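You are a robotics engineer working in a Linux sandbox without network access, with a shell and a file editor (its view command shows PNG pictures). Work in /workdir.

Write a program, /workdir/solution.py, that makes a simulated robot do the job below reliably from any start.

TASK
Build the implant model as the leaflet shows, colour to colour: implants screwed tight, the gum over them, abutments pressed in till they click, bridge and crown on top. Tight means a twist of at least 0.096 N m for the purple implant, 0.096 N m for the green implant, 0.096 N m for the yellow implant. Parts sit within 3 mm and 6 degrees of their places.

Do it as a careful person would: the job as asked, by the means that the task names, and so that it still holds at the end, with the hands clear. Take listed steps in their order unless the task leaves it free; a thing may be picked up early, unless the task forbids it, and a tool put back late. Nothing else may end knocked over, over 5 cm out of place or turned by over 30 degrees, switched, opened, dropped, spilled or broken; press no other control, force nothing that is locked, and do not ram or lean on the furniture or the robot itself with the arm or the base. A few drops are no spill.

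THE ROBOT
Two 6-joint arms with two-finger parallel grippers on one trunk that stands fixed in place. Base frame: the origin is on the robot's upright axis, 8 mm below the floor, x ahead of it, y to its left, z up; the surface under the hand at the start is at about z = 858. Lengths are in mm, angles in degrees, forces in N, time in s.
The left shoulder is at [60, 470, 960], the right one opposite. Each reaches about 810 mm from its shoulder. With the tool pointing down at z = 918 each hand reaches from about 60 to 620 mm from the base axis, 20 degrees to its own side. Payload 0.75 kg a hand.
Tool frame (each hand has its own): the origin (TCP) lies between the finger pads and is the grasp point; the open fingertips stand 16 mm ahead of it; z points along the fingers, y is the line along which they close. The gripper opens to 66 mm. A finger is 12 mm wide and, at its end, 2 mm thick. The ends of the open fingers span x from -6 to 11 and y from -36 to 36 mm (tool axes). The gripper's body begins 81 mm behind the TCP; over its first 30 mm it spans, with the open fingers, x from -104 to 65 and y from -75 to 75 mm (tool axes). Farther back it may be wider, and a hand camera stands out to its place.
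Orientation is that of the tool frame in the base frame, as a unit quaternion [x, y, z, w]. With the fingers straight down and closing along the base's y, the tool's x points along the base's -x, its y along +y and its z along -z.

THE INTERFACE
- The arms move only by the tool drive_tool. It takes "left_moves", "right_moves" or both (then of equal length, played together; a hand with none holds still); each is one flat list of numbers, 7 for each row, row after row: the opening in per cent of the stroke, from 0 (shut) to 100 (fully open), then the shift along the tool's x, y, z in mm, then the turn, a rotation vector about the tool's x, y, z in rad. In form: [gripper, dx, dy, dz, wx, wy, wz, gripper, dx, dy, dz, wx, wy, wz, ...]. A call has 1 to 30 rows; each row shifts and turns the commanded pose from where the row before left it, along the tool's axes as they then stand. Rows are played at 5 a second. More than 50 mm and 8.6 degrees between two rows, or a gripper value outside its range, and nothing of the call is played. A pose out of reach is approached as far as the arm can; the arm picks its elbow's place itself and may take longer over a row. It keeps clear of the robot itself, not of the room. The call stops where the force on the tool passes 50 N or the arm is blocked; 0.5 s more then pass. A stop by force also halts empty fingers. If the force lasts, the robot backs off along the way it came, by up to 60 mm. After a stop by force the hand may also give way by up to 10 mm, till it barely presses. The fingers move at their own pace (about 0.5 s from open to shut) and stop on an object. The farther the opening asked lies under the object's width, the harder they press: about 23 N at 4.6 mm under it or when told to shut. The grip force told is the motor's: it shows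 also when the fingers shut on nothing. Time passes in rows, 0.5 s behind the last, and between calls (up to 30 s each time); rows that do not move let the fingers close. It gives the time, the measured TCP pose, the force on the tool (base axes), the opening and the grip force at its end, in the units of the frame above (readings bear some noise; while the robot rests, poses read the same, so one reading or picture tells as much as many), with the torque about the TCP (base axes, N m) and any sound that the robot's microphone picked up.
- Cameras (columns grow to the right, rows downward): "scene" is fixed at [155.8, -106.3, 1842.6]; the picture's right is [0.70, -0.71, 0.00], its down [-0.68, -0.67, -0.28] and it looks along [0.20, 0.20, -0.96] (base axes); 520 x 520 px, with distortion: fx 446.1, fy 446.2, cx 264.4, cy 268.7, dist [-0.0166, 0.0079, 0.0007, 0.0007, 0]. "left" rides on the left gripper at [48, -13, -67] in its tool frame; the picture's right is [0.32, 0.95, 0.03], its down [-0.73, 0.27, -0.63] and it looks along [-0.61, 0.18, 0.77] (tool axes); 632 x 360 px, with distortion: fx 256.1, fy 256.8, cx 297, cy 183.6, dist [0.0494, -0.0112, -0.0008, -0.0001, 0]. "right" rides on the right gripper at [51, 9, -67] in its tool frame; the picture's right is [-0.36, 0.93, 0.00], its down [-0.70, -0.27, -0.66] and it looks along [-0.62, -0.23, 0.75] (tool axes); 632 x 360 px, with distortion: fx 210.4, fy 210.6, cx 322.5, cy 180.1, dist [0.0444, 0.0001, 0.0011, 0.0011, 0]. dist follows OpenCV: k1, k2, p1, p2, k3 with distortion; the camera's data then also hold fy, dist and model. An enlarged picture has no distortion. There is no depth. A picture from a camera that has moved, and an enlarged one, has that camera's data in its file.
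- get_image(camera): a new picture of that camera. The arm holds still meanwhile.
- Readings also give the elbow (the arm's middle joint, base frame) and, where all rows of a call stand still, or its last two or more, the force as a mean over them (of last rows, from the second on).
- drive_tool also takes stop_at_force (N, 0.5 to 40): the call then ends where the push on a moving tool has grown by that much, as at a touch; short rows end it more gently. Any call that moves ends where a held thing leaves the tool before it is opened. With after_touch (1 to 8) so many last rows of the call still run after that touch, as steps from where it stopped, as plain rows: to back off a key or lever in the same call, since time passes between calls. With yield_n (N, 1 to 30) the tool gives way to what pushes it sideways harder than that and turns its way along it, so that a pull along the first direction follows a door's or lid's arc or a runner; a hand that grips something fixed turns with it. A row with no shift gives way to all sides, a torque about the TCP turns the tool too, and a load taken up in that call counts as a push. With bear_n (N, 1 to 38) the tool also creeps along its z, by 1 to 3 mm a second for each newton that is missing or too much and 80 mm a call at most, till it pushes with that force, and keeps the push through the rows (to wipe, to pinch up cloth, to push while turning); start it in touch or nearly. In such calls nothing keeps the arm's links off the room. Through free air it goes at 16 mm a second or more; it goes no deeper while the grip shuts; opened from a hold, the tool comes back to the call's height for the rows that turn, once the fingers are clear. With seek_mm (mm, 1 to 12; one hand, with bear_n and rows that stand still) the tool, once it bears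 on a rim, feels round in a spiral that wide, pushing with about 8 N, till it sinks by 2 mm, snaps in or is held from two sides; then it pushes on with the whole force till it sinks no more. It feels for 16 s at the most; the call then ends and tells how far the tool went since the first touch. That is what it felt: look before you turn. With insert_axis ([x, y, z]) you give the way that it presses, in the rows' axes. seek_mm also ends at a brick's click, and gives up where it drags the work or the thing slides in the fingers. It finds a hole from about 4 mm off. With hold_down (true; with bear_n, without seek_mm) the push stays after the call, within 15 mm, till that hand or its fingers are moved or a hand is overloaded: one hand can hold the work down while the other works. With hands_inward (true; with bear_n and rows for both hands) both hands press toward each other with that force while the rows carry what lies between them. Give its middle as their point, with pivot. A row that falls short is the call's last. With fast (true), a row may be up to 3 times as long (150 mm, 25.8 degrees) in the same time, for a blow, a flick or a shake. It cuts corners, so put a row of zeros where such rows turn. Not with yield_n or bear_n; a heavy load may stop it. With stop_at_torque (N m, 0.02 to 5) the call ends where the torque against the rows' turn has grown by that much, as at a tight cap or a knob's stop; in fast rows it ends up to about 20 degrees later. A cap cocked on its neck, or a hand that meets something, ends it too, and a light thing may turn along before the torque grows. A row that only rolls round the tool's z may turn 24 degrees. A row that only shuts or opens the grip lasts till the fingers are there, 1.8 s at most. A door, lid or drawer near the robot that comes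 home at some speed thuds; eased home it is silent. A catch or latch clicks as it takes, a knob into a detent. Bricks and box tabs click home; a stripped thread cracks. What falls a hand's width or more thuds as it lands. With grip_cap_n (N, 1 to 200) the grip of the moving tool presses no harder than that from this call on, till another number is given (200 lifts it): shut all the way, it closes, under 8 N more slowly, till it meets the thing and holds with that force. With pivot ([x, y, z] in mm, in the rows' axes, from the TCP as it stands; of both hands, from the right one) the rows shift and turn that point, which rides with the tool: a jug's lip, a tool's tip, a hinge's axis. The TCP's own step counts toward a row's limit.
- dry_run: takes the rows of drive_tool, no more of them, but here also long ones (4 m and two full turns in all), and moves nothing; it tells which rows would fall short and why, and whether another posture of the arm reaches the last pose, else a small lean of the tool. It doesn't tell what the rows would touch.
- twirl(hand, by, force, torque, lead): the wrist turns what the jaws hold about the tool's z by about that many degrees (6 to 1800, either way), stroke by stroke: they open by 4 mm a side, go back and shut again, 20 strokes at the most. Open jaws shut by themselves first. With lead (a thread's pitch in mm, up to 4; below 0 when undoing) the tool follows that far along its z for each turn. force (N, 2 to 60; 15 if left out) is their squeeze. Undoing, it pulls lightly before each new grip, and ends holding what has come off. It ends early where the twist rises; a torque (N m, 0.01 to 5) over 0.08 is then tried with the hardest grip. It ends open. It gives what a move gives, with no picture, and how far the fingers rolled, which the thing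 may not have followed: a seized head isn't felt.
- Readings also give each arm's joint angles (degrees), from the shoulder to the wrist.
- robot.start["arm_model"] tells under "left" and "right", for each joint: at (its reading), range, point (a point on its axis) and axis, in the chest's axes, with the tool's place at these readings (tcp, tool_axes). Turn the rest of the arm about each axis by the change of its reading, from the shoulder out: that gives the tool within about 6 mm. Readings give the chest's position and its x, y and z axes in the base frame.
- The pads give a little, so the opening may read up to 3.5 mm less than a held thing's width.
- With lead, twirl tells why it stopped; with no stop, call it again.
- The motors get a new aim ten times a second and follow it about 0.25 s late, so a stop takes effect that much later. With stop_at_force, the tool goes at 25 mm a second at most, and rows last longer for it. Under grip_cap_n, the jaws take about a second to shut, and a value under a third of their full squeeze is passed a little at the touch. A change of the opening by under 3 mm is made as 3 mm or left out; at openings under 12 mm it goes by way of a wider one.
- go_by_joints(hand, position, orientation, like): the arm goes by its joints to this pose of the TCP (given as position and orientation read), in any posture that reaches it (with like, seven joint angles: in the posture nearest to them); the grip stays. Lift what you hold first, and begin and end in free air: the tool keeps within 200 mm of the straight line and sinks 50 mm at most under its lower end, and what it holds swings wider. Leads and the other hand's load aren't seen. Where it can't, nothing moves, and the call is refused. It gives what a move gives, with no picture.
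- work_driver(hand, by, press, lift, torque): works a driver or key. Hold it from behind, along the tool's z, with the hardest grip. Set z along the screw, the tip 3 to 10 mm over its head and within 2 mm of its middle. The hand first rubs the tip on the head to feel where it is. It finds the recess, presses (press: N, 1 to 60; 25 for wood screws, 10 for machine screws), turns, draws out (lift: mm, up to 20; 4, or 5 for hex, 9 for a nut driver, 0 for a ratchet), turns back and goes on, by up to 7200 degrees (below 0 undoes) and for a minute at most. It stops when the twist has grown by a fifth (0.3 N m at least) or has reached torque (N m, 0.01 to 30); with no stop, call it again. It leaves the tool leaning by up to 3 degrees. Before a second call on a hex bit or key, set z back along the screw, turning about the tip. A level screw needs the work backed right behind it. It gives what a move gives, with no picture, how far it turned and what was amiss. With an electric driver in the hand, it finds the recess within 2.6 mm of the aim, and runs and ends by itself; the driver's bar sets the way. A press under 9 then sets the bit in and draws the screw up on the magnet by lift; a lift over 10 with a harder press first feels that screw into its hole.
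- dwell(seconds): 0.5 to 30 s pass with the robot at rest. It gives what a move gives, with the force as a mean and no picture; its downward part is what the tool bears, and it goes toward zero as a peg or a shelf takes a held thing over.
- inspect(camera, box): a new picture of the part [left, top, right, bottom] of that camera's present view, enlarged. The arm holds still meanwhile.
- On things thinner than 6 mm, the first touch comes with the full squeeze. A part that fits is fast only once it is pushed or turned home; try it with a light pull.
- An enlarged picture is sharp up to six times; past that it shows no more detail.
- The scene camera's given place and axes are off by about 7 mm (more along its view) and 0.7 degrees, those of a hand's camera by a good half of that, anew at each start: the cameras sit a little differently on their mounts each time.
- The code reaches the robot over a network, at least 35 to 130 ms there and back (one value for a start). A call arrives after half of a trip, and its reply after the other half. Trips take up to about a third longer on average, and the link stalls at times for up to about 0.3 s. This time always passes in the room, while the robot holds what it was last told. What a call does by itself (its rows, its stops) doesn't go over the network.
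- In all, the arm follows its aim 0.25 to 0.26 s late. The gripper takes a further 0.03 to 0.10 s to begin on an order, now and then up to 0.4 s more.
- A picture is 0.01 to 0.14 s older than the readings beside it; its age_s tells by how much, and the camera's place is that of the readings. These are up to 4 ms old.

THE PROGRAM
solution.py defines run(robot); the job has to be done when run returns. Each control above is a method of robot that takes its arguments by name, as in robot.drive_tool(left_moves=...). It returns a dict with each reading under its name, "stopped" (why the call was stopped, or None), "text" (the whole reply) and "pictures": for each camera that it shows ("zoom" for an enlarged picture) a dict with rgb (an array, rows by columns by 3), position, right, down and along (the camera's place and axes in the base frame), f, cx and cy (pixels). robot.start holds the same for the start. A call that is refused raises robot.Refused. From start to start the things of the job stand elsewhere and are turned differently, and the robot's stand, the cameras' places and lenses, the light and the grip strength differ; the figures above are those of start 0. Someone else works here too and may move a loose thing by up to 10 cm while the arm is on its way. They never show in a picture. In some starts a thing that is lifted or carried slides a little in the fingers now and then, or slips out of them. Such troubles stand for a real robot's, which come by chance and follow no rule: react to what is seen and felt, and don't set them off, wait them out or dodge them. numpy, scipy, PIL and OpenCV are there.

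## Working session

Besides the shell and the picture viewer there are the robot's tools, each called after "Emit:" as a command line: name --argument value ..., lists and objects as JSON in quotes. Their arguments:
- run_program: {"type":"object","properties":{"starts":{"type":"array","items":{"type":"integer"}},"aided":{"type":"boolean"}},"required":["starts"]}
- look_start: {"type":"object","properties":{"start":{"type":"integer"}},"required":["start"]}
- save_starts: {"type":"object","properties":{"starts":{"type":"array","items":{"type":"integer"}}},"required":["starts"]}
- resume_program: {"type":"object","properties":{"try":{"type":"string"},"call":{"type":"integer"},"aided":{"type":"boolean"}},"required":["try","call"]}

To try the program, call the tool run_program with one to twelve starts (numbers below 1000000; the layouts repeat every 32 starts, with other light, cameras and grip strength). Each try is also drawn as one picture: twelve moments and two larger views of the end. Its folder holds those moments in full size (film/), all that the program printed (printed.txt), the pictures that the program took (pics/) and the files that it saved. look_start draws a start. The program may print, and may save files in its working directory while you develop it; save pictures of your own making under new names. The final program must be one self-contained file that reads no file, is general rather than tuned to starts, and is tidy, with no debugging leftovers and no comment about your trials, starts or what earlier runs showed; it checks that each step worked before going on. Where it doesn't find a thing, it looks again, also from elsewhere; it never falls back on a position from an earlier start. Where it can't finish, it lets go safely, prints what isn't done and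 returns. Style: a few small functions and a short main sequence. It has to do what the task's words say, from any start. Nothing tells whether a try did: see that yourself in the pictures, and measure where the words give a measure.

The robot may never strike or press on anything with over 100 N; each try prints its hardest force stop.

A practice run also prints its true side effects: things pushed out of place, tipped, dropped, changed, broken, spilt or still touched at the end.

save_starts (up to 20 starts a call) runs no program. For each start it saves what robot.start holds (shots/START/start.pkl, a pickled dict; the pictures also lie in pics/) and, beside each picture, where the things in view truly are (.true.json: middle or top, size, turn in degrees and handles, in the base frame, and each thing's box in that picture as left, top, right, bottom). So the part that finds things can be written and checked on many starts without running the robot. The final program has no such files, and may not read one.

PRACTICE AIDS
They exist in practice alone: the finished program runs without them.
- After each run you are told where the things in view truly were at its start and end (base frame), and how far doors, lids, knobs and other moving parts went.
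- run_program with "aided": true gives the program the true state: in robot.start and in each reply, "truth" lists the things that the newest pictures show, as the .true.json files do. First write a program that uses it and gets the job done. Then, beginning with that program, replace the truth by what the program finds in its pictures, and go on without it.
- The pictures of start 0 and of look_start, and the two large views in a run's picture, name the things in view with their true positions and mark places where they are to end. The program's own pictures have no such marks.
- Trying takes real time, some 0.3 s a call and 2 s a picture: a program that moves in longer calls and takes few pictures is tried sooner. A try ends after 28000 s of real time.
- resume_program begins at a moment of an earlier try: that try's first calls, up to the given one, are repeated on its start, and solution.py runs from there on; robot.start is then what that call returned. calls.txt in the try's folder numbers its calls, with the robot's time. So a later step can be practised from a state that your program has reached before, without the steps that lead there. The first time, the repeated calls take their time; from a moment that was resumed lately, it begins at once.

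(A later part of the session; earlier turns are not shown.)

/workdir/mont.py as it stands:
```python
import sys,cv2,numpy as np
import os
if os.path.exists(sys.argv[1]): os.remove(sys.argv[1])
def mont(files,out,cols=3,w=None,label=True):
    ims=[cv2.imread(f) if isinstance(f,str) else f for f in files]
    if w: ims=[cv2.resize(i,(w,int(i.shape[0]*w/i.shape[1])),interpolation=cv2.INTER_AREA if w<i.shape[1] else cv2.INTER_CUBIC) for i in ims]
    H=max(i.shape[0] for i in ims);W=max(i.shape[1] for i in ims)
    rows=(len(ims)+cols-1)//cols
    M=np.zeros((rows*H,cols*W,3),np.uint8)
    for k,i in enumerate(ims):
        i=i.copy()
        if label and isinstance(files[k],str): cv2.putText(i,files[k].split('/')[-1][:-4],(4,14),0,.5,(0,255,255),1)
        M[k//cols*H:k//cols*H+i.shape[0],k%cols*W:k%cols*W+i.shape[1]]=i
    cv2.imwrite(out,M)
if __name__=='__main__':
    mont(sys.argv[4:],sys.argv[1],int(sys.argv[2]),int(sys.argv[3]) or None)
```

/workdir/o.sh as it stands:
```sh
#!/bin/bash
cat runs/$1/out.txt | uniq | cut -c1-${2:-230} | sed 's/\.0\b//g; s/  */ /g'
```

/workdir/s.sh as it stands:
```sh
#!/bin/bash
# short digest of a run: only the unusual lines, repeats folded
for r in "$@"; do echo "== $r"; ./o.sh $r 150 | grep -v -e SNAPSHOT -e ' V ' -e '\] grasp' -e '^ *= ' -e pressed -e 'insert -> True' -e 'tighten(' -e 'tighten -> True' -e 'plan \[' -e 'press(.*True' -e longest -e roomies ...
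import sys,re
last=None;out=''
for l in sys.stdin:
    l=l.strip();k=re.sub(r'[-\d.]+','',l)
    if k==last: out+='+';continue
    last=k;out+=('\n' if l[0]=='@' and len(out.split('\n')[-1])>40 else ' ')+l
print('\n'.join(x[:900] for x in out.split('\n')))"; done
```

Emit:
run_program --starts '[75,128,129,131,132,133,135,137,140,144,147,148]' --aided true

```text
start 75: the program ran to its end; ended at 1366 s after 818 calls; force stops 0; side effects: none; picture: runs/046_start75/film.png
truly, at the start (base frame, mm): gum mask middle [485.0, -407.0, 859.0], turned 156.0 degrees; single crown middle [521.0, -121.0, 867.0], turned -72.0 degrees; dental bridge middle [470.0, 304.0, 867.0], turned 17.0 degrees; purple implant middle [444.0, 110.0, 861.0], turned -67.0 degrees; green implant middle [334.0, -141.0, 862.0], turned -104.0 degrees; yellow implant middle [473.0, 198.0, 861.0], turned 130.0 degrees; green abutment middle [376.0, -370.0, 860.0], turned -65.0 degrees; yellow abutment middle [532.0, -309.0, 860.0], turned 141.0 degrees; purple abutment middle [535.0, -213.0, 861.0], turned 78.0 degrees; implant stand middle [458.0, 29.0, 874.0], turned -157.0 degrees; jawbone model middle [427.0, -126.0, 878.0], turned -96.0 degrees; abutment stand middle [434.0, -298.0, 874.0], turned -42.0 degrees; end lamp lower arm middle [690.0, -267.0, 1129.0], turned to 0.0 degrees (shut -30.0, open 30.0); implant model leaflet middle [707.0, 21.0, 977.0], turned -102.0 degrees
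truly, at the end (base frame, mm): gum mask middle [424.0, -126.0, 911.0], turned -94.0 degrees; single crown middle [429.0, -68.0, 936.0], turned -94.0 degrees; dental bridge middle [422.0, -146.0, 936.0], turned 85.0 degrees; purple implant middle [425.0, -107.0, 897.0], turned -165.0 degrees; green implant middle [419.0, -184.0, 897.0], turned -119.0 degrees; yellow implant middle [429.0, -68.0, 897.0], turned 116.0 degrees; jawbone model middle [424.0, -126.0, 878.0], turned -95.0 degrees; abutment stand middle [420.0, -277.0, 874.0], turned -5.0 degrees; implant stand middle [458.0, 29.0, 874.0], turned -157.0 degrees
truly, parts that move: end lamp lower arm turns from -30 (shut) to 30 (open) degrees: 0 at the start, 0 to 0 on the way, 0 at the end; end lamp swivel turns from -70 (shut) to 70 (open) degrees: 0 at the start, 0 to 0 on the way, 0 at the end; teaching lamp lower arm turns from -30 (shut) to 30 (open) degrees: 0 at the start, 0 to 0 on the way, 0 at the end; teaching lamp swivel turns from -70 (shut) to 70 (open) degrees: -0 at the start, -0 to -0 on the way, -0 at the end; syringe screw plunger turns from 0 (shut) to 360 (open) degrees: -0 at the start, -0 to -0 on the way, -0 at the end; syringe screw plunger turns from 0 (shut) to 360 (open) degrees: 0 at the start, 0 to 0 on the way, 0 at the end; syringe screw plunger turns from 0 (shut) to 360 (open) degrees: 0 at the start, 0 to 0 on the way, 0 at the end; syringe screw plunger turns from 0 (shut) to 360 (open) degrees: 0 at the start, 0 to 0 on the way, 0 at the end
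VERDICT OK False

start 128: the program ran to its end; ended at 1385 s after 862 calls; force stops 0; side effects: none; picture: runs/046_start128/film.png
truly, at the start (base frame, mm): gum mask middle [390.0, -209.0, 865.0], turned -19.0 degrees; single crown middle [539.0, 391.0, 873.0], turned 174.0 degrees; dental bridge middle [458.0, 295.0, 873.0], turned 167.0 degrees; purple implant middle [556.0, 319.0, 868.0], turned 125.0 degrees; green implant middle [455.0, 407.0, 868.0], turned -39.0 degrees; yellow implant middle [514.0, -79.0, 868.0], turned 117.0 degrees; green abutment middle [501.0, -31.0, 867.0], turned -135.0 degrees; yellow abutment middle [541.0, -184.0, 867.0], turned 57.0 degrees; purple abutment middle [527.0, -276.0, 867.0], turned -7.0 degrees; jawbone model middle [423.0, 24.0, 885.0], turned -101.0 degrees; implant stand middle [477.0, 196.0, 880.0], turned 64.0 degrees; abutment stand middle [409.0, -140.0, 867.0], turned -101.0 degrees
truly, at the end (base frame, mm): gum mask middle [418.0, 26.0, 918.0], turned -100.0 degrees; single crown middle [428.0, 84.0, 942.0], turned -100.0 degrees; dental bridge middle [415.0, 8.0, 942.0], turned -100.0 degrees; purple implant middle [422.0, 46.0, 904.0], turned -138.0 degrees; green abutment middle [408.0, -31.0, 930.0], turned -104.0 degrees; abutment stand middle [409.0, -140.0, 867.0], turned -101.0 degrees; jawbone model middle [418.0, 27.0, 885.0], turned -100.0 degrees; implant stand middle [477.0, 196.0, 880.0], turned 64.0 degrees
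truly, parts that move: end lamp swivel turns from -70 (shut) to 70 (open) degrees: 0 at the start, 0 to 0 on the way, 0 at the end; end lamp lower arm turns from -30 (shut) to 30 (open) degrees: 0 at the start, 0 to 0 on the way, 0 at the end; syringe screw plunger turns from 0 (shut) to 360 (open) degrees: 0 at the start, 0 to 0 on the way, 0 at the end; syringe screw plunger turns from 0 (shut) to 360 (open) degrees: 0 at the start, 0 to 0 on the way, 0 at the end; syringe screw plunger turns from 0 (shut) to 360 (open) degrees: 0 at the start, 0 to 0 on the way, 0 at the end; teaching lamp swivel turns from -70 (shut) to 70 (open) degrees: -0 at the start, -0 to -0 on the way, -0 at the end
VERDICT OK False

start 129: the program ran to its end; ended at 1322 s after 846 calls; force stops 0; side effects: none; picture: runs/046_start129/film.png
truly, at the start (base frame, mm): gum mask middle [354.0, -387.0, 865.0], turned -18.0 degrees; single crown middle [406.0, 127.0, 874.0], turned -45.0 degrees; dental bridge middle [409.0, 293.0, 874.0], turned 14.0 degrees; purple implant middle [273.0, 136.0, 868.0], turned -77.0 degrees; green implant middle [335.0, 119.0, 868.0], turned 147.0 degrees; yellow implant middle [461.0, 166.0, 867.0], turned -122.0 degrees; green abutment middle [402.0, -343.0, 867.0], turned 33.0 degrees; yellow abutment middle [477.0, -68.0, 867.0], turned 71.0 degrees; purple abutment middle [298.0, -370.0, 877.0], turned 166.0 degrees; abutment stand middle [382.0, -305.0, 867.0], turned -93.0 degrees; end lamp lower arm middle [626.0, -268.0, 1135.0], turned to 0.0 degrees (shut -30.0, open 30.0); jawbone model middle [353.0, -148.0, 885.0], turned -92.0 degrees; teaching lamp lower arm middle [671.0, 526.0, 1119.0], turned to 0.0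 degrees (shut -30.0, open 30.0); teaching lamp swivel middle [618.0, 504.0, 903.0], turned to -0.0 degrees (shut -70.0, open 70.0); end lamp swivel middle [594.0, -289.0, 903.0], turned to 0.0 degrees (shut -70.0, open 70.0)
truly, at the end (base frame, mm): gum mask middle [346.0, -148.0, 920.0], turned -90.0 degrees; single crown middle [345.0, -86.0, 945.0], turned -90.0 degrees; dental bridge middle [347.0, -167.0, 945.0], turned -89.0 degrees; purple implant middle [346.0, -127.0, 905.0], turned 71.0 degrees; green implant middle [347.0, -208.0, 905.0], turned 130.0 degrees; jawbone model middle [346.0, -147.0, 885.0], turned -89.0 degrees; abutment stand middle [367.0, -286.0, 867.0], turned -81.0 degrees; implant stand middle [372.0, 24.0, 875.0], turned -89.0 degrees
truly, parts that move: end lamp lower arm turns from -30 (shut) to 30 (open) degrees: 0 at the start, 0 to 0 on the way, 0 at the end; teaching lamp lower arm turns from -30 (shut) to 30 (open) degrees: 0 at the start, 0 to 0 on the way, 0 at the end; teaching lamp swivel turns from -70 (shut) to 70 (open) degrees: -0 at the start, -0 to -0 on the way, -0 at the end; end lamp swivel turns from -70 (shut) to 70 (open) degrees: 0 at the start, 0 to 0 on the way, 0 at the end; syringe screw plunger turns from 0 (shut) to 360 (open) degrees: -0 at the start, -0 to -0 on the way, -0 at the end; syringe screw plunger turns from 0 (shut) to 360 (open) degrees: -0 at the start, -0 to -0 on the way, -0 at the end; syringe screw plunger turns from 0 (shut) to 360 (open) degrees: 0 at the start, 0 to 0 on the way, 0 at the end; syringe screw plunger turns from 0 (shut) to 360 (open) degrees: -0 at the start, -0 to -0 on the way, -0 at the end
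VERDICT OK False

start 131: the program ran to its end; ended at 1282 s after 830 calls; force stops 0; side effects: none; picture: runs/046_start131/film.png
truly, at the start (base frame, mm): gum mask middle [464.0, -271.0, 861.0], turned 5.0 degrees; single crown middle [481.0, 76.0, 870.0], turned -143.0 degrees; dental bridge middle [316.0, 306.0, 870.0], turned 81.0 degrees; purple implant middle [434.0, 277.0, 864.0], turned 27.0 degrees; green implant middle [482.0, 217.0, 865.0], turned 13.0 degrees; yellow implant middle [333.0, 126.0, 881.0], turned -155.0 degrees; green abutment middle [319.0, -149.0, 863.0], turned 148.0 degrees; yellow abutment middle [453.0, -70.0, 863.0], turned -67.0 degrees; purple abutment middle [503.0, -180.0, 868.0], turned -175.0 degrees; implant stand middle [384.0, 138.0, 871.0], turned -79.0 degrees; jawbone model middle [387.0, -13.0, 881.0], turned -84.0 degrees; abutment stand middle [427.0, -177.0, 864.0], turned -65.0 degrees; implant model leaflet middle [632.0, 168.0, 983.0], turned -78.0 degrees; end lamp lower arm middle [674.0, -94.0, 1132.0], turned to 0.0 degrees (shut -30.0, open 30.0); end lamp swivel middle [646.0, -119.0, 900.0], turned to 0.0 degrees (shut -70.0, open 70.0)
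truly, at the end (base frame, mm): gum mask middle [381.0, -7.0, 915.0], turned -84.0 degrees; single crown middle [375.0, 52.0, 939.0], turned 96.0 degrees; dental bridge middle [383.0, -25.0, 939.0], turned -84.0 degrees; purple implant middle [379.0, 13.0, 900.0], turned -118.0 degrees; green implant middle [388.0, -65.0, 900.0], turned -123.0 degrees; yellow implant middle [375.0, 52.0, 900.0], turned 49.0 degrees; green abutment middle [388.0, -65.0, 927.0], turned -166.0 degrees; implant stand middle [384.0, 138.0, 871.0], turned -79.0 degrees; jawbone model middle [381.0, -6.0, 881.0], turned -84.0 degrees; abutment stand middle [426.0, -141.0, 864.0], turned -65.0 degrees
truly, parts that move: end lamp lower arm turns from -30 (shut) to 30 (open) degrees: 0 at the start, 0 to 0 on the way, 0 at the end; end lamp swivel turns from -70 (shut) to 70 (open) degrees: 0 at the start, 0 to 0 on the way, 0 at the end; teaching lamp swivel turns from -70 (shut) to 70 (open) degrees: -0 at the start, -0 to -0 on the way, -0 at the end
VERDICT OK False

start 132: the program ran to its end; ended at 1543 s after 975 calls; force stops 1, the hardest at 50 N; side effects: none; picture: runs/046_start132/film.png
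truly, at the start (base frame, mm): gum mask middle [405.0, -242.0, 859.0], turned -21.0 degrees; single crown middle [471.0, 443.0, 868.0], turned -104.0 degrees; dental bridge middle [350.0, 362.0, 868.0], turned 80.0 degrees; purple implant middle [523.0, 185.0, 862.0], turned -169.0 degrees; green implant middle [499.0, 275.0, 862.0], turned 111.0 degrees; yellow implant middle [495.0, 46.0, 862.0], turned -139.0 degrees; green abutment middle [544.0, -57.0, 861.0], turned -134.0 degrees; yellow abutment middle [475.0, -202.0, 866.0], turned -1.0 degrees; purple abutment middle [518.0, -126.0, 861.0], turned -110.0 degrees; jawbone model middle [401.0, 33.0, 880.0], turned -92.0 degrees; abutment stand middle [407.0, -128.0, 861.0], turned -93.0 degrees; implant stand middle [425.0, 197.0, 869.0], turned -89.0 degrees; end lamp lower arm middle [670.0, -91.0, 1129.0], turned to 0.0 degrees (shut -30.0, open 30.0); end lamp swivel middle [638.0, -110.0, 897.0], turned to 0.0 degrees (shut -70.0, open 70.0); implant model leaflet middle [657.0, 168.0, 978.0], turned -96.0 degrees
truly, at the end (base frame, mm): gum mask middle [394.0, 35.0, 915.0], turned -97.0 degrees; single crown middle [401.0, 97.0, 941.0], turned 83.0 degrees; dental bridge middle [391.0, 15.0, 941.0], turned 82.0 degrees; purple implant middle [396.0, 56.0, 900.0], turned 9.0 degrees; green implant middle [386.0, -26.0, 900.0], turned -35.0 degrees; yellow implant middle [401.0, 97.0, 900.0], turned 20.0 degrees; yellow abutment middle [401.0, 97.0, 927.0], turned -88.0 degrees; implant stand middle [403.0, 209.0, 869.0], turned -90.0 degrees; abutment stand middle [407.0, -125.0, 861.0], turned -94.0 degrees; jawbone model middle [394.0, 35.0, 880.0], turned -97.0 degrees
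truly, parts that move: end lamp lower arm turns from -30 (shut) to 30 (open) degrees: 0 at the start, 0 to 0 on the way, 0 at the end; end lamp swivel turns from -70 (shut) to 70 (open) degrees: 0 at the start, 0 to 0 on the way, 0 at the end; syringe screw plunger turns from 0 (shut) to 360 (open) degrees: 0 at the start, 0 to 0 on the way, 0 at the end; teaching lamp lower arm turns from -30 (shut) to 30 (open) degrees: 0 at the start, 0 to 0 on the way, 0 at the end; syringe screw plunger turns from 0 (shut) to 360 (open) degrees: 0 at the start, 0 to 0 on the way, 0 at the end; syringe screw plunger turns from 0 (shut) to 360 (open) degrees: 0 at the start, 0 to 0 on the way, 0 at the end; syringe screw plunger turns from 0 (shut) to 360 (open) degrees: 0 at the start, 0 to 0 on the way, 0 at the end; syringe screw plunger turns from 0 (shut) to 360 (open) degrees: -0 at the start, -0 to -0 on the way, -0 at the end
VERDICT OK False

start 133: the program ran to its end; ended at 1477 s after 983 calls; force stops 0; side effects: none; picture: runs/046_start133/film.png
truly, at the start (base frame, mm): gum mask middle [509.0, -274.0, 860.0], turned 13.0 degrees; single crown middle [460.0, 287.0, 869.0], turned 103.0 degrees; dental bridge middle [398.0, 211.0, 869.0], turned -5.0 degrees; purple implant middle [390.0, 68.0, 863.0], turned -104.0 degrees; green implant middle [357.0, 283.0, 864.0], turned 53.0 degrees; yellow implant middle [453.0, 355.0, 863.0], turned -17.0 degrees; green abutment middle [403.0, -274.0, 867.0], turned 63.0 degrees; yellow abutment middle [478.0, -231.0, 862.0], turned -118.0 degrees; purple abutment middle [605.0, -70.0, 862.0], turned 120.0 degrees; implant stand middle [406.0, 129.0, 870.0], turned -75.0 degrees; abutment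 stand middle [496.0, -177.0, 863.0], turned -73.0 degrees; jawbone model middle [451.0, -35.0, 880.0], turned -80.0 degrees; implant model leaflet middle [662.0, 147.0, 978.0], turned -88.0 degrees; end lamp lower arm middle [741.0, -99.0, 1131.0], turned to 0.0 degrees (shut -30.0, open 30.0)
truly, at the end (base frame, mm): gum mask middle [442.0, -31.0, 914.0], turned -82.0 degrees; single crown middle [434.0, 28.0, 938.0], turned -84.0 degrees; dental bridge middle [445.0, -50.0, 938.0], turned -82.0 degrees; purple implant middle [439.0, -11.0, 899.0], turned -2.0 degrees; green implant middle [451.0, -89.0, 899.0], turned 131.0 degrees; green abutment middle [451.0, -89.0, 925.0], turned -143.0 degrees; implant stand middle [407.0, 143.0, 870.0], turned -76.0 degrees; jawbone model middle [442.0, -31.0, 880.0], turned -82.0 degrees
truly, parts that move: end lamp lower arm turns from -30 (shut) to 30 (open) degrees: 0 at the start, 0 to 0 on the way, 0 at the end; end lamp swivel turns from -70 (shut) to 70 (open) degrees: 0 at the start, 0 to 0 on the way, 0 at the end; teaching lamp lower arm turns from -30 (shut) to 30 (open) degrees: 0 at the start, 0 to 0 on the way, 0 at the end; syringe screw plunger turns from 0 (shut) to 360 (open) degrees: 0 at the start, 0 to 0 on the way, 0 at the end; syringe screw plunger turns from 0 (shut) to 360 (open) degrees: 0 at the start, 0 to 0 on the way, 0 at the end; syringe screw plunger turns from 0 (shut) to 360 (open) degrees: 0 at the start, 0 to 0 on the way, 0 at the end; syringe screw plunger turns from 0 (shut) to 360 (open) degrees: 0 at the start, 0 to 0 on the way, 0 at the end; syringe screw plunger turns from 0 (shut) to 360 (open) degrees: 0 at the start, 0 to 0 on the way, 0 at the end
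VERDICT OK False

start 135: the program ran to its end; ended at 1742 s after 1136 calls; force stops 0; side effects: none; picture: runs/046_start135/film.png
truly, at the start (base frame, mm): gum mask middle [405.0, -295.0, 859.0], turned -2.0 degrees; single crown middle [432.0, 319.0, 868.0], turned 17.0 degrees; dental bridge middle [492.0, 195.0, 868.0], turned 1.0 degrees; purple implant middle [335.0, 37.0, 862.0], turned -70.0 degrees; green implant middle [527.0, 288.0, 863.0], turned -26.0 degrees; yellow implant middle [527.0, -62.0, 862.0], turned 138.0 degrees; green abutment middle [475.0, -235.0, 861.0], turned -172.0 degrees; yellow abutment middle [481.0, 25.0, 861.0], turned -164.0 degrees; purple abutment middle [526.0, -273.0, 867.0], turned 176.0 degrees; implant stand middle [445.0, 124.0, 875.0], turned -168.0 degrees; jawbone model middle [413.0, -46.0, 879.0], turned -93.0 degrees; abutment stand middle [406.0, -190.0, 862.0], turned -91.0 degrees; implant model leaflet middle [676.0, 72.0, 982.0], turned -95.0 degrees; end lamp lower arm middle [681.0, -174.0, 1130.0], turned to 0.0 degrees (shut -30.0, open 30.0); end lamp swivel middle [649.0, -194.0, 898.0], turned to 0.0 degrees (shut -70.0, open 70.0)
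truly, at the end (base frame, mm): gum mask middle [405.0, -44.0, 913.0], turned -88.0 degrees; single crown middle [402.0, 15.0, 938.0], turned -89.0 degrees; dental bridge middle [404.0, -64.0, 938.0], turned -88.0 degrees; purple implant middle [403.0, -25.0, 899.0], turned -68.0 degrees; green implant middle [406.0, -104.0, 899.0], turned -81.0 degrees; green abutment middle [406.0, -104.0, 925.0], turned 170.0 degrees; yellow abutment middle [402.0, 15.0, 925.0], turned 6.0 degrees; abutment stand middle [406.0, -190.0, 862.0], turned -91.0 degrees; jawbone model middle [404.0, -44.0, 879.0], turned -88.0 degrees; implant stand middle [445.0, 124.0, 875.0], turned -168.0 degrees
truly, parts that move: end lamp lower arm turns from -30 (shut) to 30 (open) degrees: 0 at the start, 0 to 0 on the way, 0 at the end; end lamp swivel turns from -70 (shut) to 70 (open) degrees: 0 at the start, 0 to 0 on the way, 0 at the end; teaching lamp lower arm turns from -30 (shut) to 30 (open) degrees: 0 at the start, 0 to 0 on the way, 0 at the end; syringe screw plunger turns from 0 (shut) to 360 (open) degrees: 0 at the start, 0 to 0 on the way, 0 at the end; syringe screw plunger turns from 0 (shut) to 360 (open) degrees: 0 at the start, 0 to 0 on the way, 0 at the end; syringe screw plunger turns from 0 (shut) to 360 (open) degrees: -0 at the start, -0 to -0 on the way, -0 at the end; teaching lamp swivel turns from -70 (shut) to 70 (open) degrees: -0 at the start, -0 to -0 on the way, -0 at the end; syringe screw plunger turns from 0 (shut) to 360 (open) degrees: 0 at the start, 0 to 0 on the way, 0 at the end
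VERDICT OK False

start 137: the program ran to its end; ended at 1505 s after 912 calls; force stops 0; side effects: none; picture: runs/046_start137/film.png
truly, at the start (base frame, mm): gum mask middle [376.0, -290.0, 855.0], turned -8.0 degrees; single crown middle [501.0, 162.0, 863.0], turned 143.0 degrees; dental bridge middle [506.0, 310.0, 863.0], turned 151.0 degrees; purple implant middle [444.0, 235.0, 858.0], turned -79.0 degrees; green implant middle [517.0, -100.0, 858.0], turned 98.0 degrees; yellow implant middle [386.0, 77.0, 857.0], turned -140.0 degrees; green abutment middle [540.0, 24.0, 857.0], turned -168.0 degrees; yellow abutment middle [340.0, -121.0, 857.0], turned -50.0 degrees; purple abutment middle [317.0, -281.0, 860.0], turned 104.0 degrees; abutment stand middle [412.0, -224.0, 871.0], turned -137.0 degrees; jawbone model middle [429.0, -60.0, 875.0], turned -101.0 degrees; implant stand middle [476.0, 99.0, 865.0], turned -101.0 degrees; end lamp lower arm middle [678.0, -223.0, 1125.0], turned to 0.0 degrees (shut -30.0, open 30.0); end lamp swivel middle [644.0, -238.0, 893.0], turned to 0.0 degrees (shut -70.0, open 70.0)
truly, at the end (base frame, mm): gum mask middle [426.0, -66.0, 909.0], turned -102.0 degrees; single crown middle [439.0, -6.0, 934.0], turned -102.0 degrees; dental bridge middle [421.0, -85.0, 934.0], turned -103.0 degrees; purple implant middle [430.0, -45.0, 895.0], turned 155.0 degrees; yellow implant middle [439.0, -6.0, 895.0], turned -104.0 degrees; green abutment middle [413.0, -124.0, 922.0], turned 141.0 degrees; yellow abutment middle [439.0, -6.0, 922.0], turned -28.0 degrees; abutment stand middle [412.0, -224.0, 871.0], turned -137.0 degrees; jawbone model middle [426.0, -65.0, 875.0],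 turned -102.0 degrees; implant stand middle [464.0, 120.0, 865.0], turned -101.0 degrees
truly, parts that move: end lamp lower arm turns from -30 (shut) to 30 (open) degrees: 0 at the start, 0 to 0 on the way, 0 at the end; end lamp swivel turns from -70 (shut) to 70 (open) degrees: 0 at the start, 0 to 0 on the way, 0 at the end; teaching lamp lower arm turns from -30 (shut) to 30 (open) degrees: 0 at the start, 0 to 0 on the way, 0 at the end; syringe screw plunger turns from 0 (shut) to 360 (open) degrees: 0 at the start, 0 to 0 on the way, 0 at the end; syringe screw plunger turns from 0 (shut) to 360 (open) degrees: -0 at the start, -0 to -0 on the way, -0 at the end; syringe screw plunger turns from 0 (shut) to 360 (open) degrees: 0 at the start, 0 to 0 on the way, 0 at the end; teaching lamp swivel turns from -70 (shut) to 70 (open) degrees: -0 at the start, -0 to -0 on the way, -0 at the end; syringe screw plunger turns from 0 (shut) to 360 (open) degrees: -0 at the start, -0 to -0 on the way, -0 at the end
VERDICT OK False

start 140: the program ran to its end; ended at 1386 s after 886 calls; force stops 0; side effects: none; picture: runs/046_start140/film.png
truly, at the start (base frame, mm): gum mask middle [434.0, -254.0, 852.0], turned -12.0 degrees; single crown middle [390.0, 350.0, 861.0], turned -116.0 degrees; dental bridge middle [470.0, 235.0, 861.0], turned 176.0 degrees; purple implant middle [364.0, 277.0, 855.0], turned 87.0 degrees; green implant middle [508.0, 353.0, 856.0], turned -145.0 degrees; yellow implant middle [357.0, 134.0, 855.0], turned -150.0 degrees; green abutment middle [552.0, -233.0, 854.0], turned -70.0 degrees; yellow abutment middle [525.0, -207.0, 854.0], turned -76.0 degrees; purple abutment middle [537.0, -63.0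, 860.0], turned -47.0 degrees; jawbone model middle [424.0, -15.0, 873.0], turned -93.0 degrees; abutment stand middle [434.0, -175.0, 855.0], turned -90.0 degrees; implant stand middle [454.0, 164.0, 862.0], turned -97.0 degrees; end lamp lower arm middle [695.0, -122.0, 1122.0], turned to 0.0 degrees (shut -30.0, open 30.0); end lamp swivel middle [664.0, -144.0, 890.0], turned to 0.0 degrees (shut -70.0, open 70.0); implant model leaflet middle [700.0, 91.0, 970.0], turned -91.0 degrees
truly, at the end (base frame, mm): gum mask middle [413.0, -6.0, 908.0], turned -90.0 degrees; single crown middle [413.0, 55.0, 933.0], turned 89.0 degrees; dental bridge middle [412.0, -26.0, 933.0], turned 89.0 degrees; purple implant middle [413.0, 14.0, 893.0], turned -174.0 degrees; green implant middle [412.0, -67.0, 893.0], turned 121.0 degrees; yellow implant middle [413.0, 55.0, 893.0], turned -139.0 degrees; green abutment middle [412.0, -67.0, 920.0], turned 178.0 degrees; yellow abutment middle [413.0, 55.0, 920.0], turned -14.0 degrees; abutment stand middle [422.0, -149.0, 855.0], turned -92.0 degrees; jawbone model middle [412.0, -6.0, 873.0], turned -90.0 degrees; implant stand middle [454.0, 164.0, 862.0], turned -97.0 degrees
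truly, parts that move: end lamp lower arm turns from -30 (shut) to 30 (open) degrees: 0 at the start, 0 to 0 on the way, 0 at the end; end lamp swivel turns from -70 (shut) to 70 (open) degrees: 0 at the start, 0 to 0 on the way, 0 at the end; syringe screw plunger turns from 0 (shut) to 360 (open) degrees: 0 at the start, 0 to 0 on the way, 0 at the end; syringe screw plunger turns from 0 (shut) to 360 (open) degrees: 0 at the start, 0 to 0 on the way, 0 at the end; syringe screw plunger turns from 0 (shut) to 360 (open) degrees: 0 at the start, 0 to 0 on the way, 0 at the end; teaching lamp swivel turns from -70 (shut) to 70 (open) degrees: -0 at the start, -0 to -0 on the way, -0 at the end
VERDICT OK False

start 144: the program ran to its end; ended at 58 s after 42 calls; force stops 0; side effects: none; picture: runs/046_start144/film.png
truly, at the start (base frame, mm): gum mask middle [459.0, -318.0, 853.0], turned -16.0 degrees; single crown middle [465.0, 366.0, 861.0], turned -122.0 degrees; dental bridge middle [347.0, 178.0, 861.0], turned -10.0 degrees; purple implant middle [415.0, 106.0, 872.0], turned 16.0 degrees; green implant middle [485.0, 227.0, 856.0], turned -97.0 degrees; yellow implant middle [392.0, 275.0, 855.0], turned 27.0 degrees; green abutment middle [441.0, -178.0, 855.0], turned 93.0 degrees; yellow abutment middle [514.0, -249.0, 855.0], turned 66.0 degrees; purple abutment middle [435.0, -140.0, 855.0], turned -95.0 degrees; abutment stand middle [369.0, -227.0, 855.0], turned -93.0 degrees; jawbone model middle [369.0, -63.0, 873.0], turned -97.0 degrees; implant stand middle [416.0, 107.0, 863.0], turned -90.0 degrees; end lamp lower arm middle [632.0, -186.0, 1123.0], turned to 0.0 degrees (shut -30.0, open 30.0); end lamp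 swivel middle [600.0, -206.0, 891.0], turned to 0.0 degrees (shut -70.0, open 70.0); implant model leaflet middle [622.0, 32.0, 969.0], turned -93.0 degrees
truly, at the end (base frame, mm): gum mask middle [459.0, -318.0, 853.0], turned -16.0 degrees; single crown middle [465.0, 366.0, 861.0], turned -122.0 degrees; dental bridge middle [347.0, 178.0, 861.0], turned -10.0 degrees; purple implant middle [415.0, 106.0, 872.0], turned 16.0 degrees; green implant middle [485.0, 227.0, 856.0], turned -97.0 degrees; yellow implant middle [392.0, 275.0, 855.0], turned 27.0 degrees; green abutment middle [441.0, -178.0, 855.0], turned 93.0 degrees; yellow abutment middle [514.0, -249.0, 855.0], turned 66.0 degrees; purple abutment middle [435.0, -140.0, 855.0], turned -95.0 degrees; jawbone model middle [369.0, -63.0, 873.0], turned -97.0 degrees; implant stand middle [416.0, 107.0, 863.0], turned -90.0 degrees; abutment stand middle [369.0, -227.0, 855.0], turned -93.0 degrees
truly, parts that move: end lamp lower arm turns from -30 (shut) to 30 (open) degrees: 0 at the start, 0 to 0 on the way, 0 at the end; end lamp swivel turns from -70 (shut) to 70 (open) degrees: 0 at the start, 0 to 0 on the way, 0 at the end
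VERDICT 9 False

start 147: the program ran to its end; ended at 1363 s after 832 calls; force stops 0; side effects: none; picture: runs/046_start147/film.png
truly, at the start (base frame, mm): gum mask middle [438.0, -301.0, 855.0], turned 18.0 degrees; single crown middle [433.0, 378.0, 864.0], turned -140.0 degrees; dental bridge middle [440.0, 245.0, 864.0], turned -141.0 degrees; purple implant middle [304.0, 295.0, 858.0], turned -138.0 degrees; green implant middle [529.0, 52.0, 858.0], turned 33.0 degrees; yellow implant middle [356.0, 375.0, 858.0], turned 166.0 degrees; green abutment middle [421.0, -309.0, 867.0], turned 173.0 degrees; yellow abutment middle [603.0, -133.0, 862.0], turned 54.0 degrees; purple abutment middle [567.0, -283.0, 862.0], turned -114.0 degrees; implant stand middle [414.0, 145.0, 865.0], turned -101.0 degrees; jawbone model middle [420.0, -27.0, 875.0], turned -85.0 degrees; abutment stand middle [460.0, -185.0, 857.0], turned -81.0 degrees; end lamp lower arm middle [706.0, -98.0, 1125.0], turned to 0.0 degrees (shut -30.0, open 30.0); end lamp swivel middle [678.0, -124.0, 894.0], turned to 0.0 degrees (shut -70.0, open 70.0); implant model leaflet middle [653.0, 193.0, 971.0], turned -82.0 degrees
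truly, at the end (base frame, mm): gum mask middle [417.0, -28.0, 909.0], turned -85.0 degrees; single crown middle [411.0, 32.0, 934.0], turned 95.0 degrees; dental bridge middle [418.0, -48.0, 934.0], turned 95.0 degrees; purple implant middle [415.0, -8.0, 895.0], turned -139.0 degrees; green implant middle [421.0, -87.0, 895.0], turned -74.0 degrees; yellow implant middle [411.0, 32.0, 895.0], turned -57.0 degrees; implant stand middle [414.0, 145.0, 865.0], turned -101.0 degrees; jawbone model middle [416.0, -28.0, 875.0], turned -85.0 degrees; abutment stand middle [460.0, -185.0, 857.0], turned -81.0 degrees
truly, parts that move: end lamp lower arm turns from -30 (shut) to 30 (open) degrees: 0 at the start, 0 to 0 on the way, 0 at the end; end lamp swivel turns from -70 (shut) to 70 (open) degrees: 0 at the start, 0 to 0 on the way, 0 at the end; syringe screw plunger turns from 0 (shut) to 360 (open) degrees: 0 at the start, 0 to 0 on the way, 0 at the end; syringe screw plunger turns from 0 (shut) to 360 (open) degrees: 0 at the start, 0 to 0 on the way, 0 at the end; syringe screw plunger turns from 0 (shut) to 360 (open) degrees: 0 at the start, 0 to 0 on the way, 0 at the end; syringe screw plunger turns from 0 (shut) to 360 (open) degrees: 0 at the start, 0 to 0 on the way, 0 at the end; syringe screw plunger turns from 0 (shut) to 360 (open) degrees: 0 at the start, 0 to 0 on the way, 0 at the end; syringe screw plunger turns from 0 (shut) to 360 (open) degrees: 0 at the start, 0 to 0 on the way, 0 at the end
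VERDICT OK False

start 148: the program ran to its end; ended at 1719 s after 1125 calls; force stops 1, the hardest at 50 N; side effects: none; picture: runs/046_start148/film.png
truly, at the start (base frame, mm): gum mask middle [508.0, -283.0, 863.0], turned 11.0 degrees; single crown middle [306.0, 334.0, 872.0], turned 52.0 degrees; dental bridge middle [411.0, 238.0, 872.0], turned 7.0 degrees; purple implant middle [487.0, 76.0, 867.0], turned -143.0 degrees; green implant middle [426.0, 385.0, 867.0], turned -142.0 degrees; yellow implant middle [495.0, 27.0, 866.0], turned -113.0 degrees; green abutment middle [426.0, -230.0, 866.0], turned -52.0 degrees; yellow abutment middle [522.0, -178.0, 866.0], turned 144.0 degrees; purple abutment middle [573.0, -275.0, 870.0], turned 130.0 degrees; abutment stand middle [419.0, -191.0, 866.0], turned -87.0 degrees; implant stand middle [421.0, 133.0, 874.0], turned -87.0 degrees; jawbone model middle [419.0, -36.0, 884.0], turned -84.0 degrees; end lamp lower arm middle [705.0, -120.0, 1133.0], turned to 0.0 degrees (shut -30.0, open 30.0); end lamp swivel middle [676.0, -145.0, 902.0], turned to 0.0 degrees (shut -70.0, open 70.0); implant model leaflet middle [677.0, 106.0, 985.0], turned -95.0 degrees
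truly, at the end (base frame, mm): gum mask middle [415.0, -34.0, 920.0], turned -85.0 degrees; single crown middle [409.0, 29.0, 947.0], turned -85.0 degrees; dental bridge middle [417.0, -55.0, 947.0], turned -85.0 degrees; purple implant middle [413.0, -13.0, 905.0], turned -63.0 degrees; green implant middle [420.0, -97.0, 905.0], turned 55.0 degrees; yellow implant middle [409.0, 29.0, 905.0], turned -21.0 degrees; green abutment middle [420.0, -97.0, 933.0], turned -34.0 degrees; abutment stand middle [406.0, -169.0, 866.0], turned -87.0 degrees; implant stand middle [421.0, 133.0, 874.0], turned -87.0 degrees; jawbone model middle [415.0, -34.0, 884.0], turned -85.0 degrees
truly, parts that move: end lamp lower arm turns from -30 (shut) to 30 (open) degrees: 0 at the start, 0 to 0 on the way, 0 at the end; end lamp swivel turns from -70 (shut) to 70 (open) degrees: 0 at the start, 0 to 0 on the way, 0 at the end; syringe screw plunger turns from 0 (shut) to 360 (open) degrees: 0 at the start, 0 to 0 on the way, 0 at the end; teaching lamp lower arm turns from -30 (shut) to 30 (open) degrees: 0 at the start, 0 to 0 on the way, 0 at the end; syringe screw plunger turns from 0 (shut) to 360 (open) degrees: 0 at the start, 0 to 0 on the way, 0 at the end; syringe screw plunger turns from 0 (shut) to 360 (open) degrees: 0 at the start, 0 to 0 on the way, 0 at the end; syringe screw plunger turns from 0 (shut) to 360 (open) degrees: 0 at the start, 0 to 0 on the way, 0 at the end; syringe screw plunger turns from 0 (shut) to 360 (open) degrees: -0 at the start, -0 to -0 on the way, -0 at the end
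VERDICT OK False
```

```bash
cd /workdir; ./s.sh 046_start144 046_start132 046_start148 | grep -e stopped -e 144 -e Stopped | cut -c1-600; ls runs/046_start144/fits | tr '\n' ' '; python mont.py tmp/m.png 3 400 $(ls runs/046_start144/fits/*.jpg | sed -n '1p;2p;8p')
```

```text
== 046_start144
 <36 drive_tool> right hand out of reach, approached as far as the arm can: row 7 (row 7: the arm would meet the robot's body; short by 18 mm and Stopped: row 1 steps farther than a row can; nothing moved. Not done: yellowi, purple implant, green implant, gum, yellow abutment, purple abut VERDICT ['gum', 'bridge', 'crown', 'yellowi', 'yellow abutment', 'purple implant', 'purple abutment', 'green implant', 'green abutment'] False real 68.19604778289795
@792pa @843ga <855 drive_tool> stopped in row 7 (right hand): the force on the tool passed its limit at 50 N (the readings are from after the stop); the commande [856] descend(right)! [858] take_up(greena)! [870] descend(right)! [872] take_up(greena)!
@617gi [635] travel(left [-65.7 24.2 76.9 19.3 60.4 -26.7])! insert! <664 drive_tool> stopped in row 8 (left hand): the force on the tool passed its limit at 50 N (the readings are from after the stop); the commanded sits [ -1.4 -3.6 -16.7] t0.7/25 h37.4
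0006_jaw.jpg 0007_jaw.jpg 0009_jaw.jpg 0011_jaw.jpg 0013_jaw.jpg 0015_jaw.jpg 0017_jaw.jpg 0019_jaw.jpg 0021_jaw.jpg 0024_jaw.jpg 0026_jaw.jpg 0028_jaw.jpg 0030_jaw.jpg 0032_jaw.jpg 0037_jaw.jpg 
```

View /workdir/tmp/m.png

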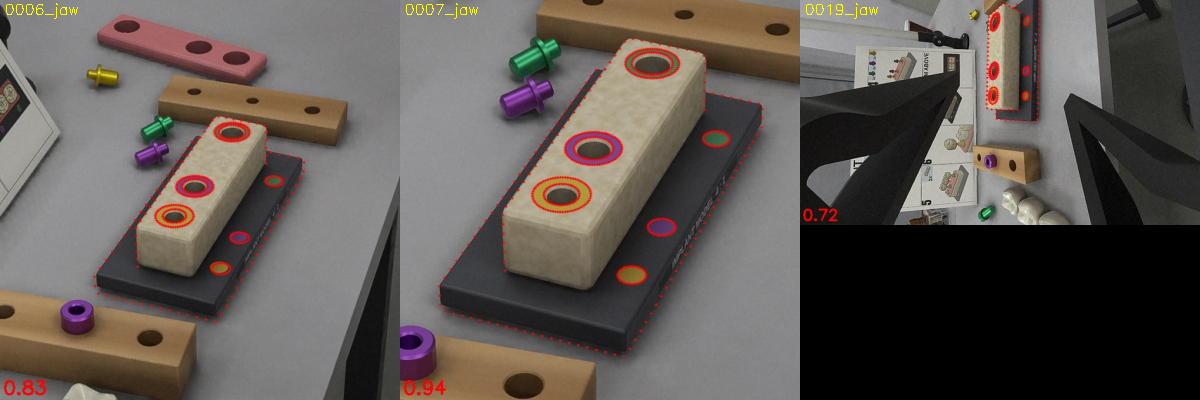

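```bash
cd /workdir && grep -v '^  V' runs/046_start144/out.txt | cut -c1-420 | head -20; awk '$1>=33' runs/046_start144/moves.txt | sed 's/  */ /g' | cut -c1-150; tail -8 runs/046_start144/calls.txt; grep -c "robot's body\|out of reach" runs/0[2-4]*/out.txt | grep -v ':0'; grep -h -o "out of reach.*" runs/0[34]*/out.txt | cut -c1-160 | head -20
```

```text
   <36 drive_tool>  right hand out of reach, approached as far as the arm can: row 7 (row 7: the arm would meet the robot's body; short by 18.0 mm and 5.0 degrees)
Stopped: row 1 steps farther than a row can; nothing moved. Not done: yellow implant, purple implant, green implant, gum, yellow abutment, purple abutment, green abutment, bridge, crown.
VERDICT ['gum', 'bridge', 'crown', 'yellow implant', 'yellow abutment', 'purple implant', 'purple abutment', 'green implant', 'green abutment'] False
real 68.19604778289795
33 follow travel l [86.7, 174.9, 1078.4] [ 84.9 -12.1 99.7 -0.1 92. 0. ] 66.1 F [0.7, -1.3, -5.8] [-0.27, 0.03, -0.01]
34 park sight_jaw l [85.9, 175.1, 1078.7] [ 85.1 -12.2 99.7 -0.2 92. 0.1] 66.1 F [1.3, -5.3, 5.4] [0.27, 0.12, -0.03]
35 follow travel r [109.7, -32.2, 1279.0] [106.2 10.1 53.2 -59. 96.1 -25.9] 66.1 F [-0.5, 1.9, 4.0] [0.24, -0.15, 0.14]
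36 follow travel r [4.4, -8.2, 1011.7] [113.3 38.4 56.2 -45.7 112.4 -54.5] 66.1 F [1.6, -3.9, 1.1] [0.22, -0.02, 0.15]
33 47.9 s drive_tool
34 48.6 s go_by_joints
35 55.8 s drive_tool
36 57.8 s drive_tool
37 57.9 s inspect
38 58.1 s inspect
39 58.2 s inspect
40 58.3 s inspect
runs/024_start8/out.txt:1
runs/028_start14/out.txt:1
runs/046_start144/out.txt:1
out of reach, approached as far as the arm can: row 7 (row 7: the arm would meet the robot's body; short by 18.0 mm and 5.0 degrees)
```

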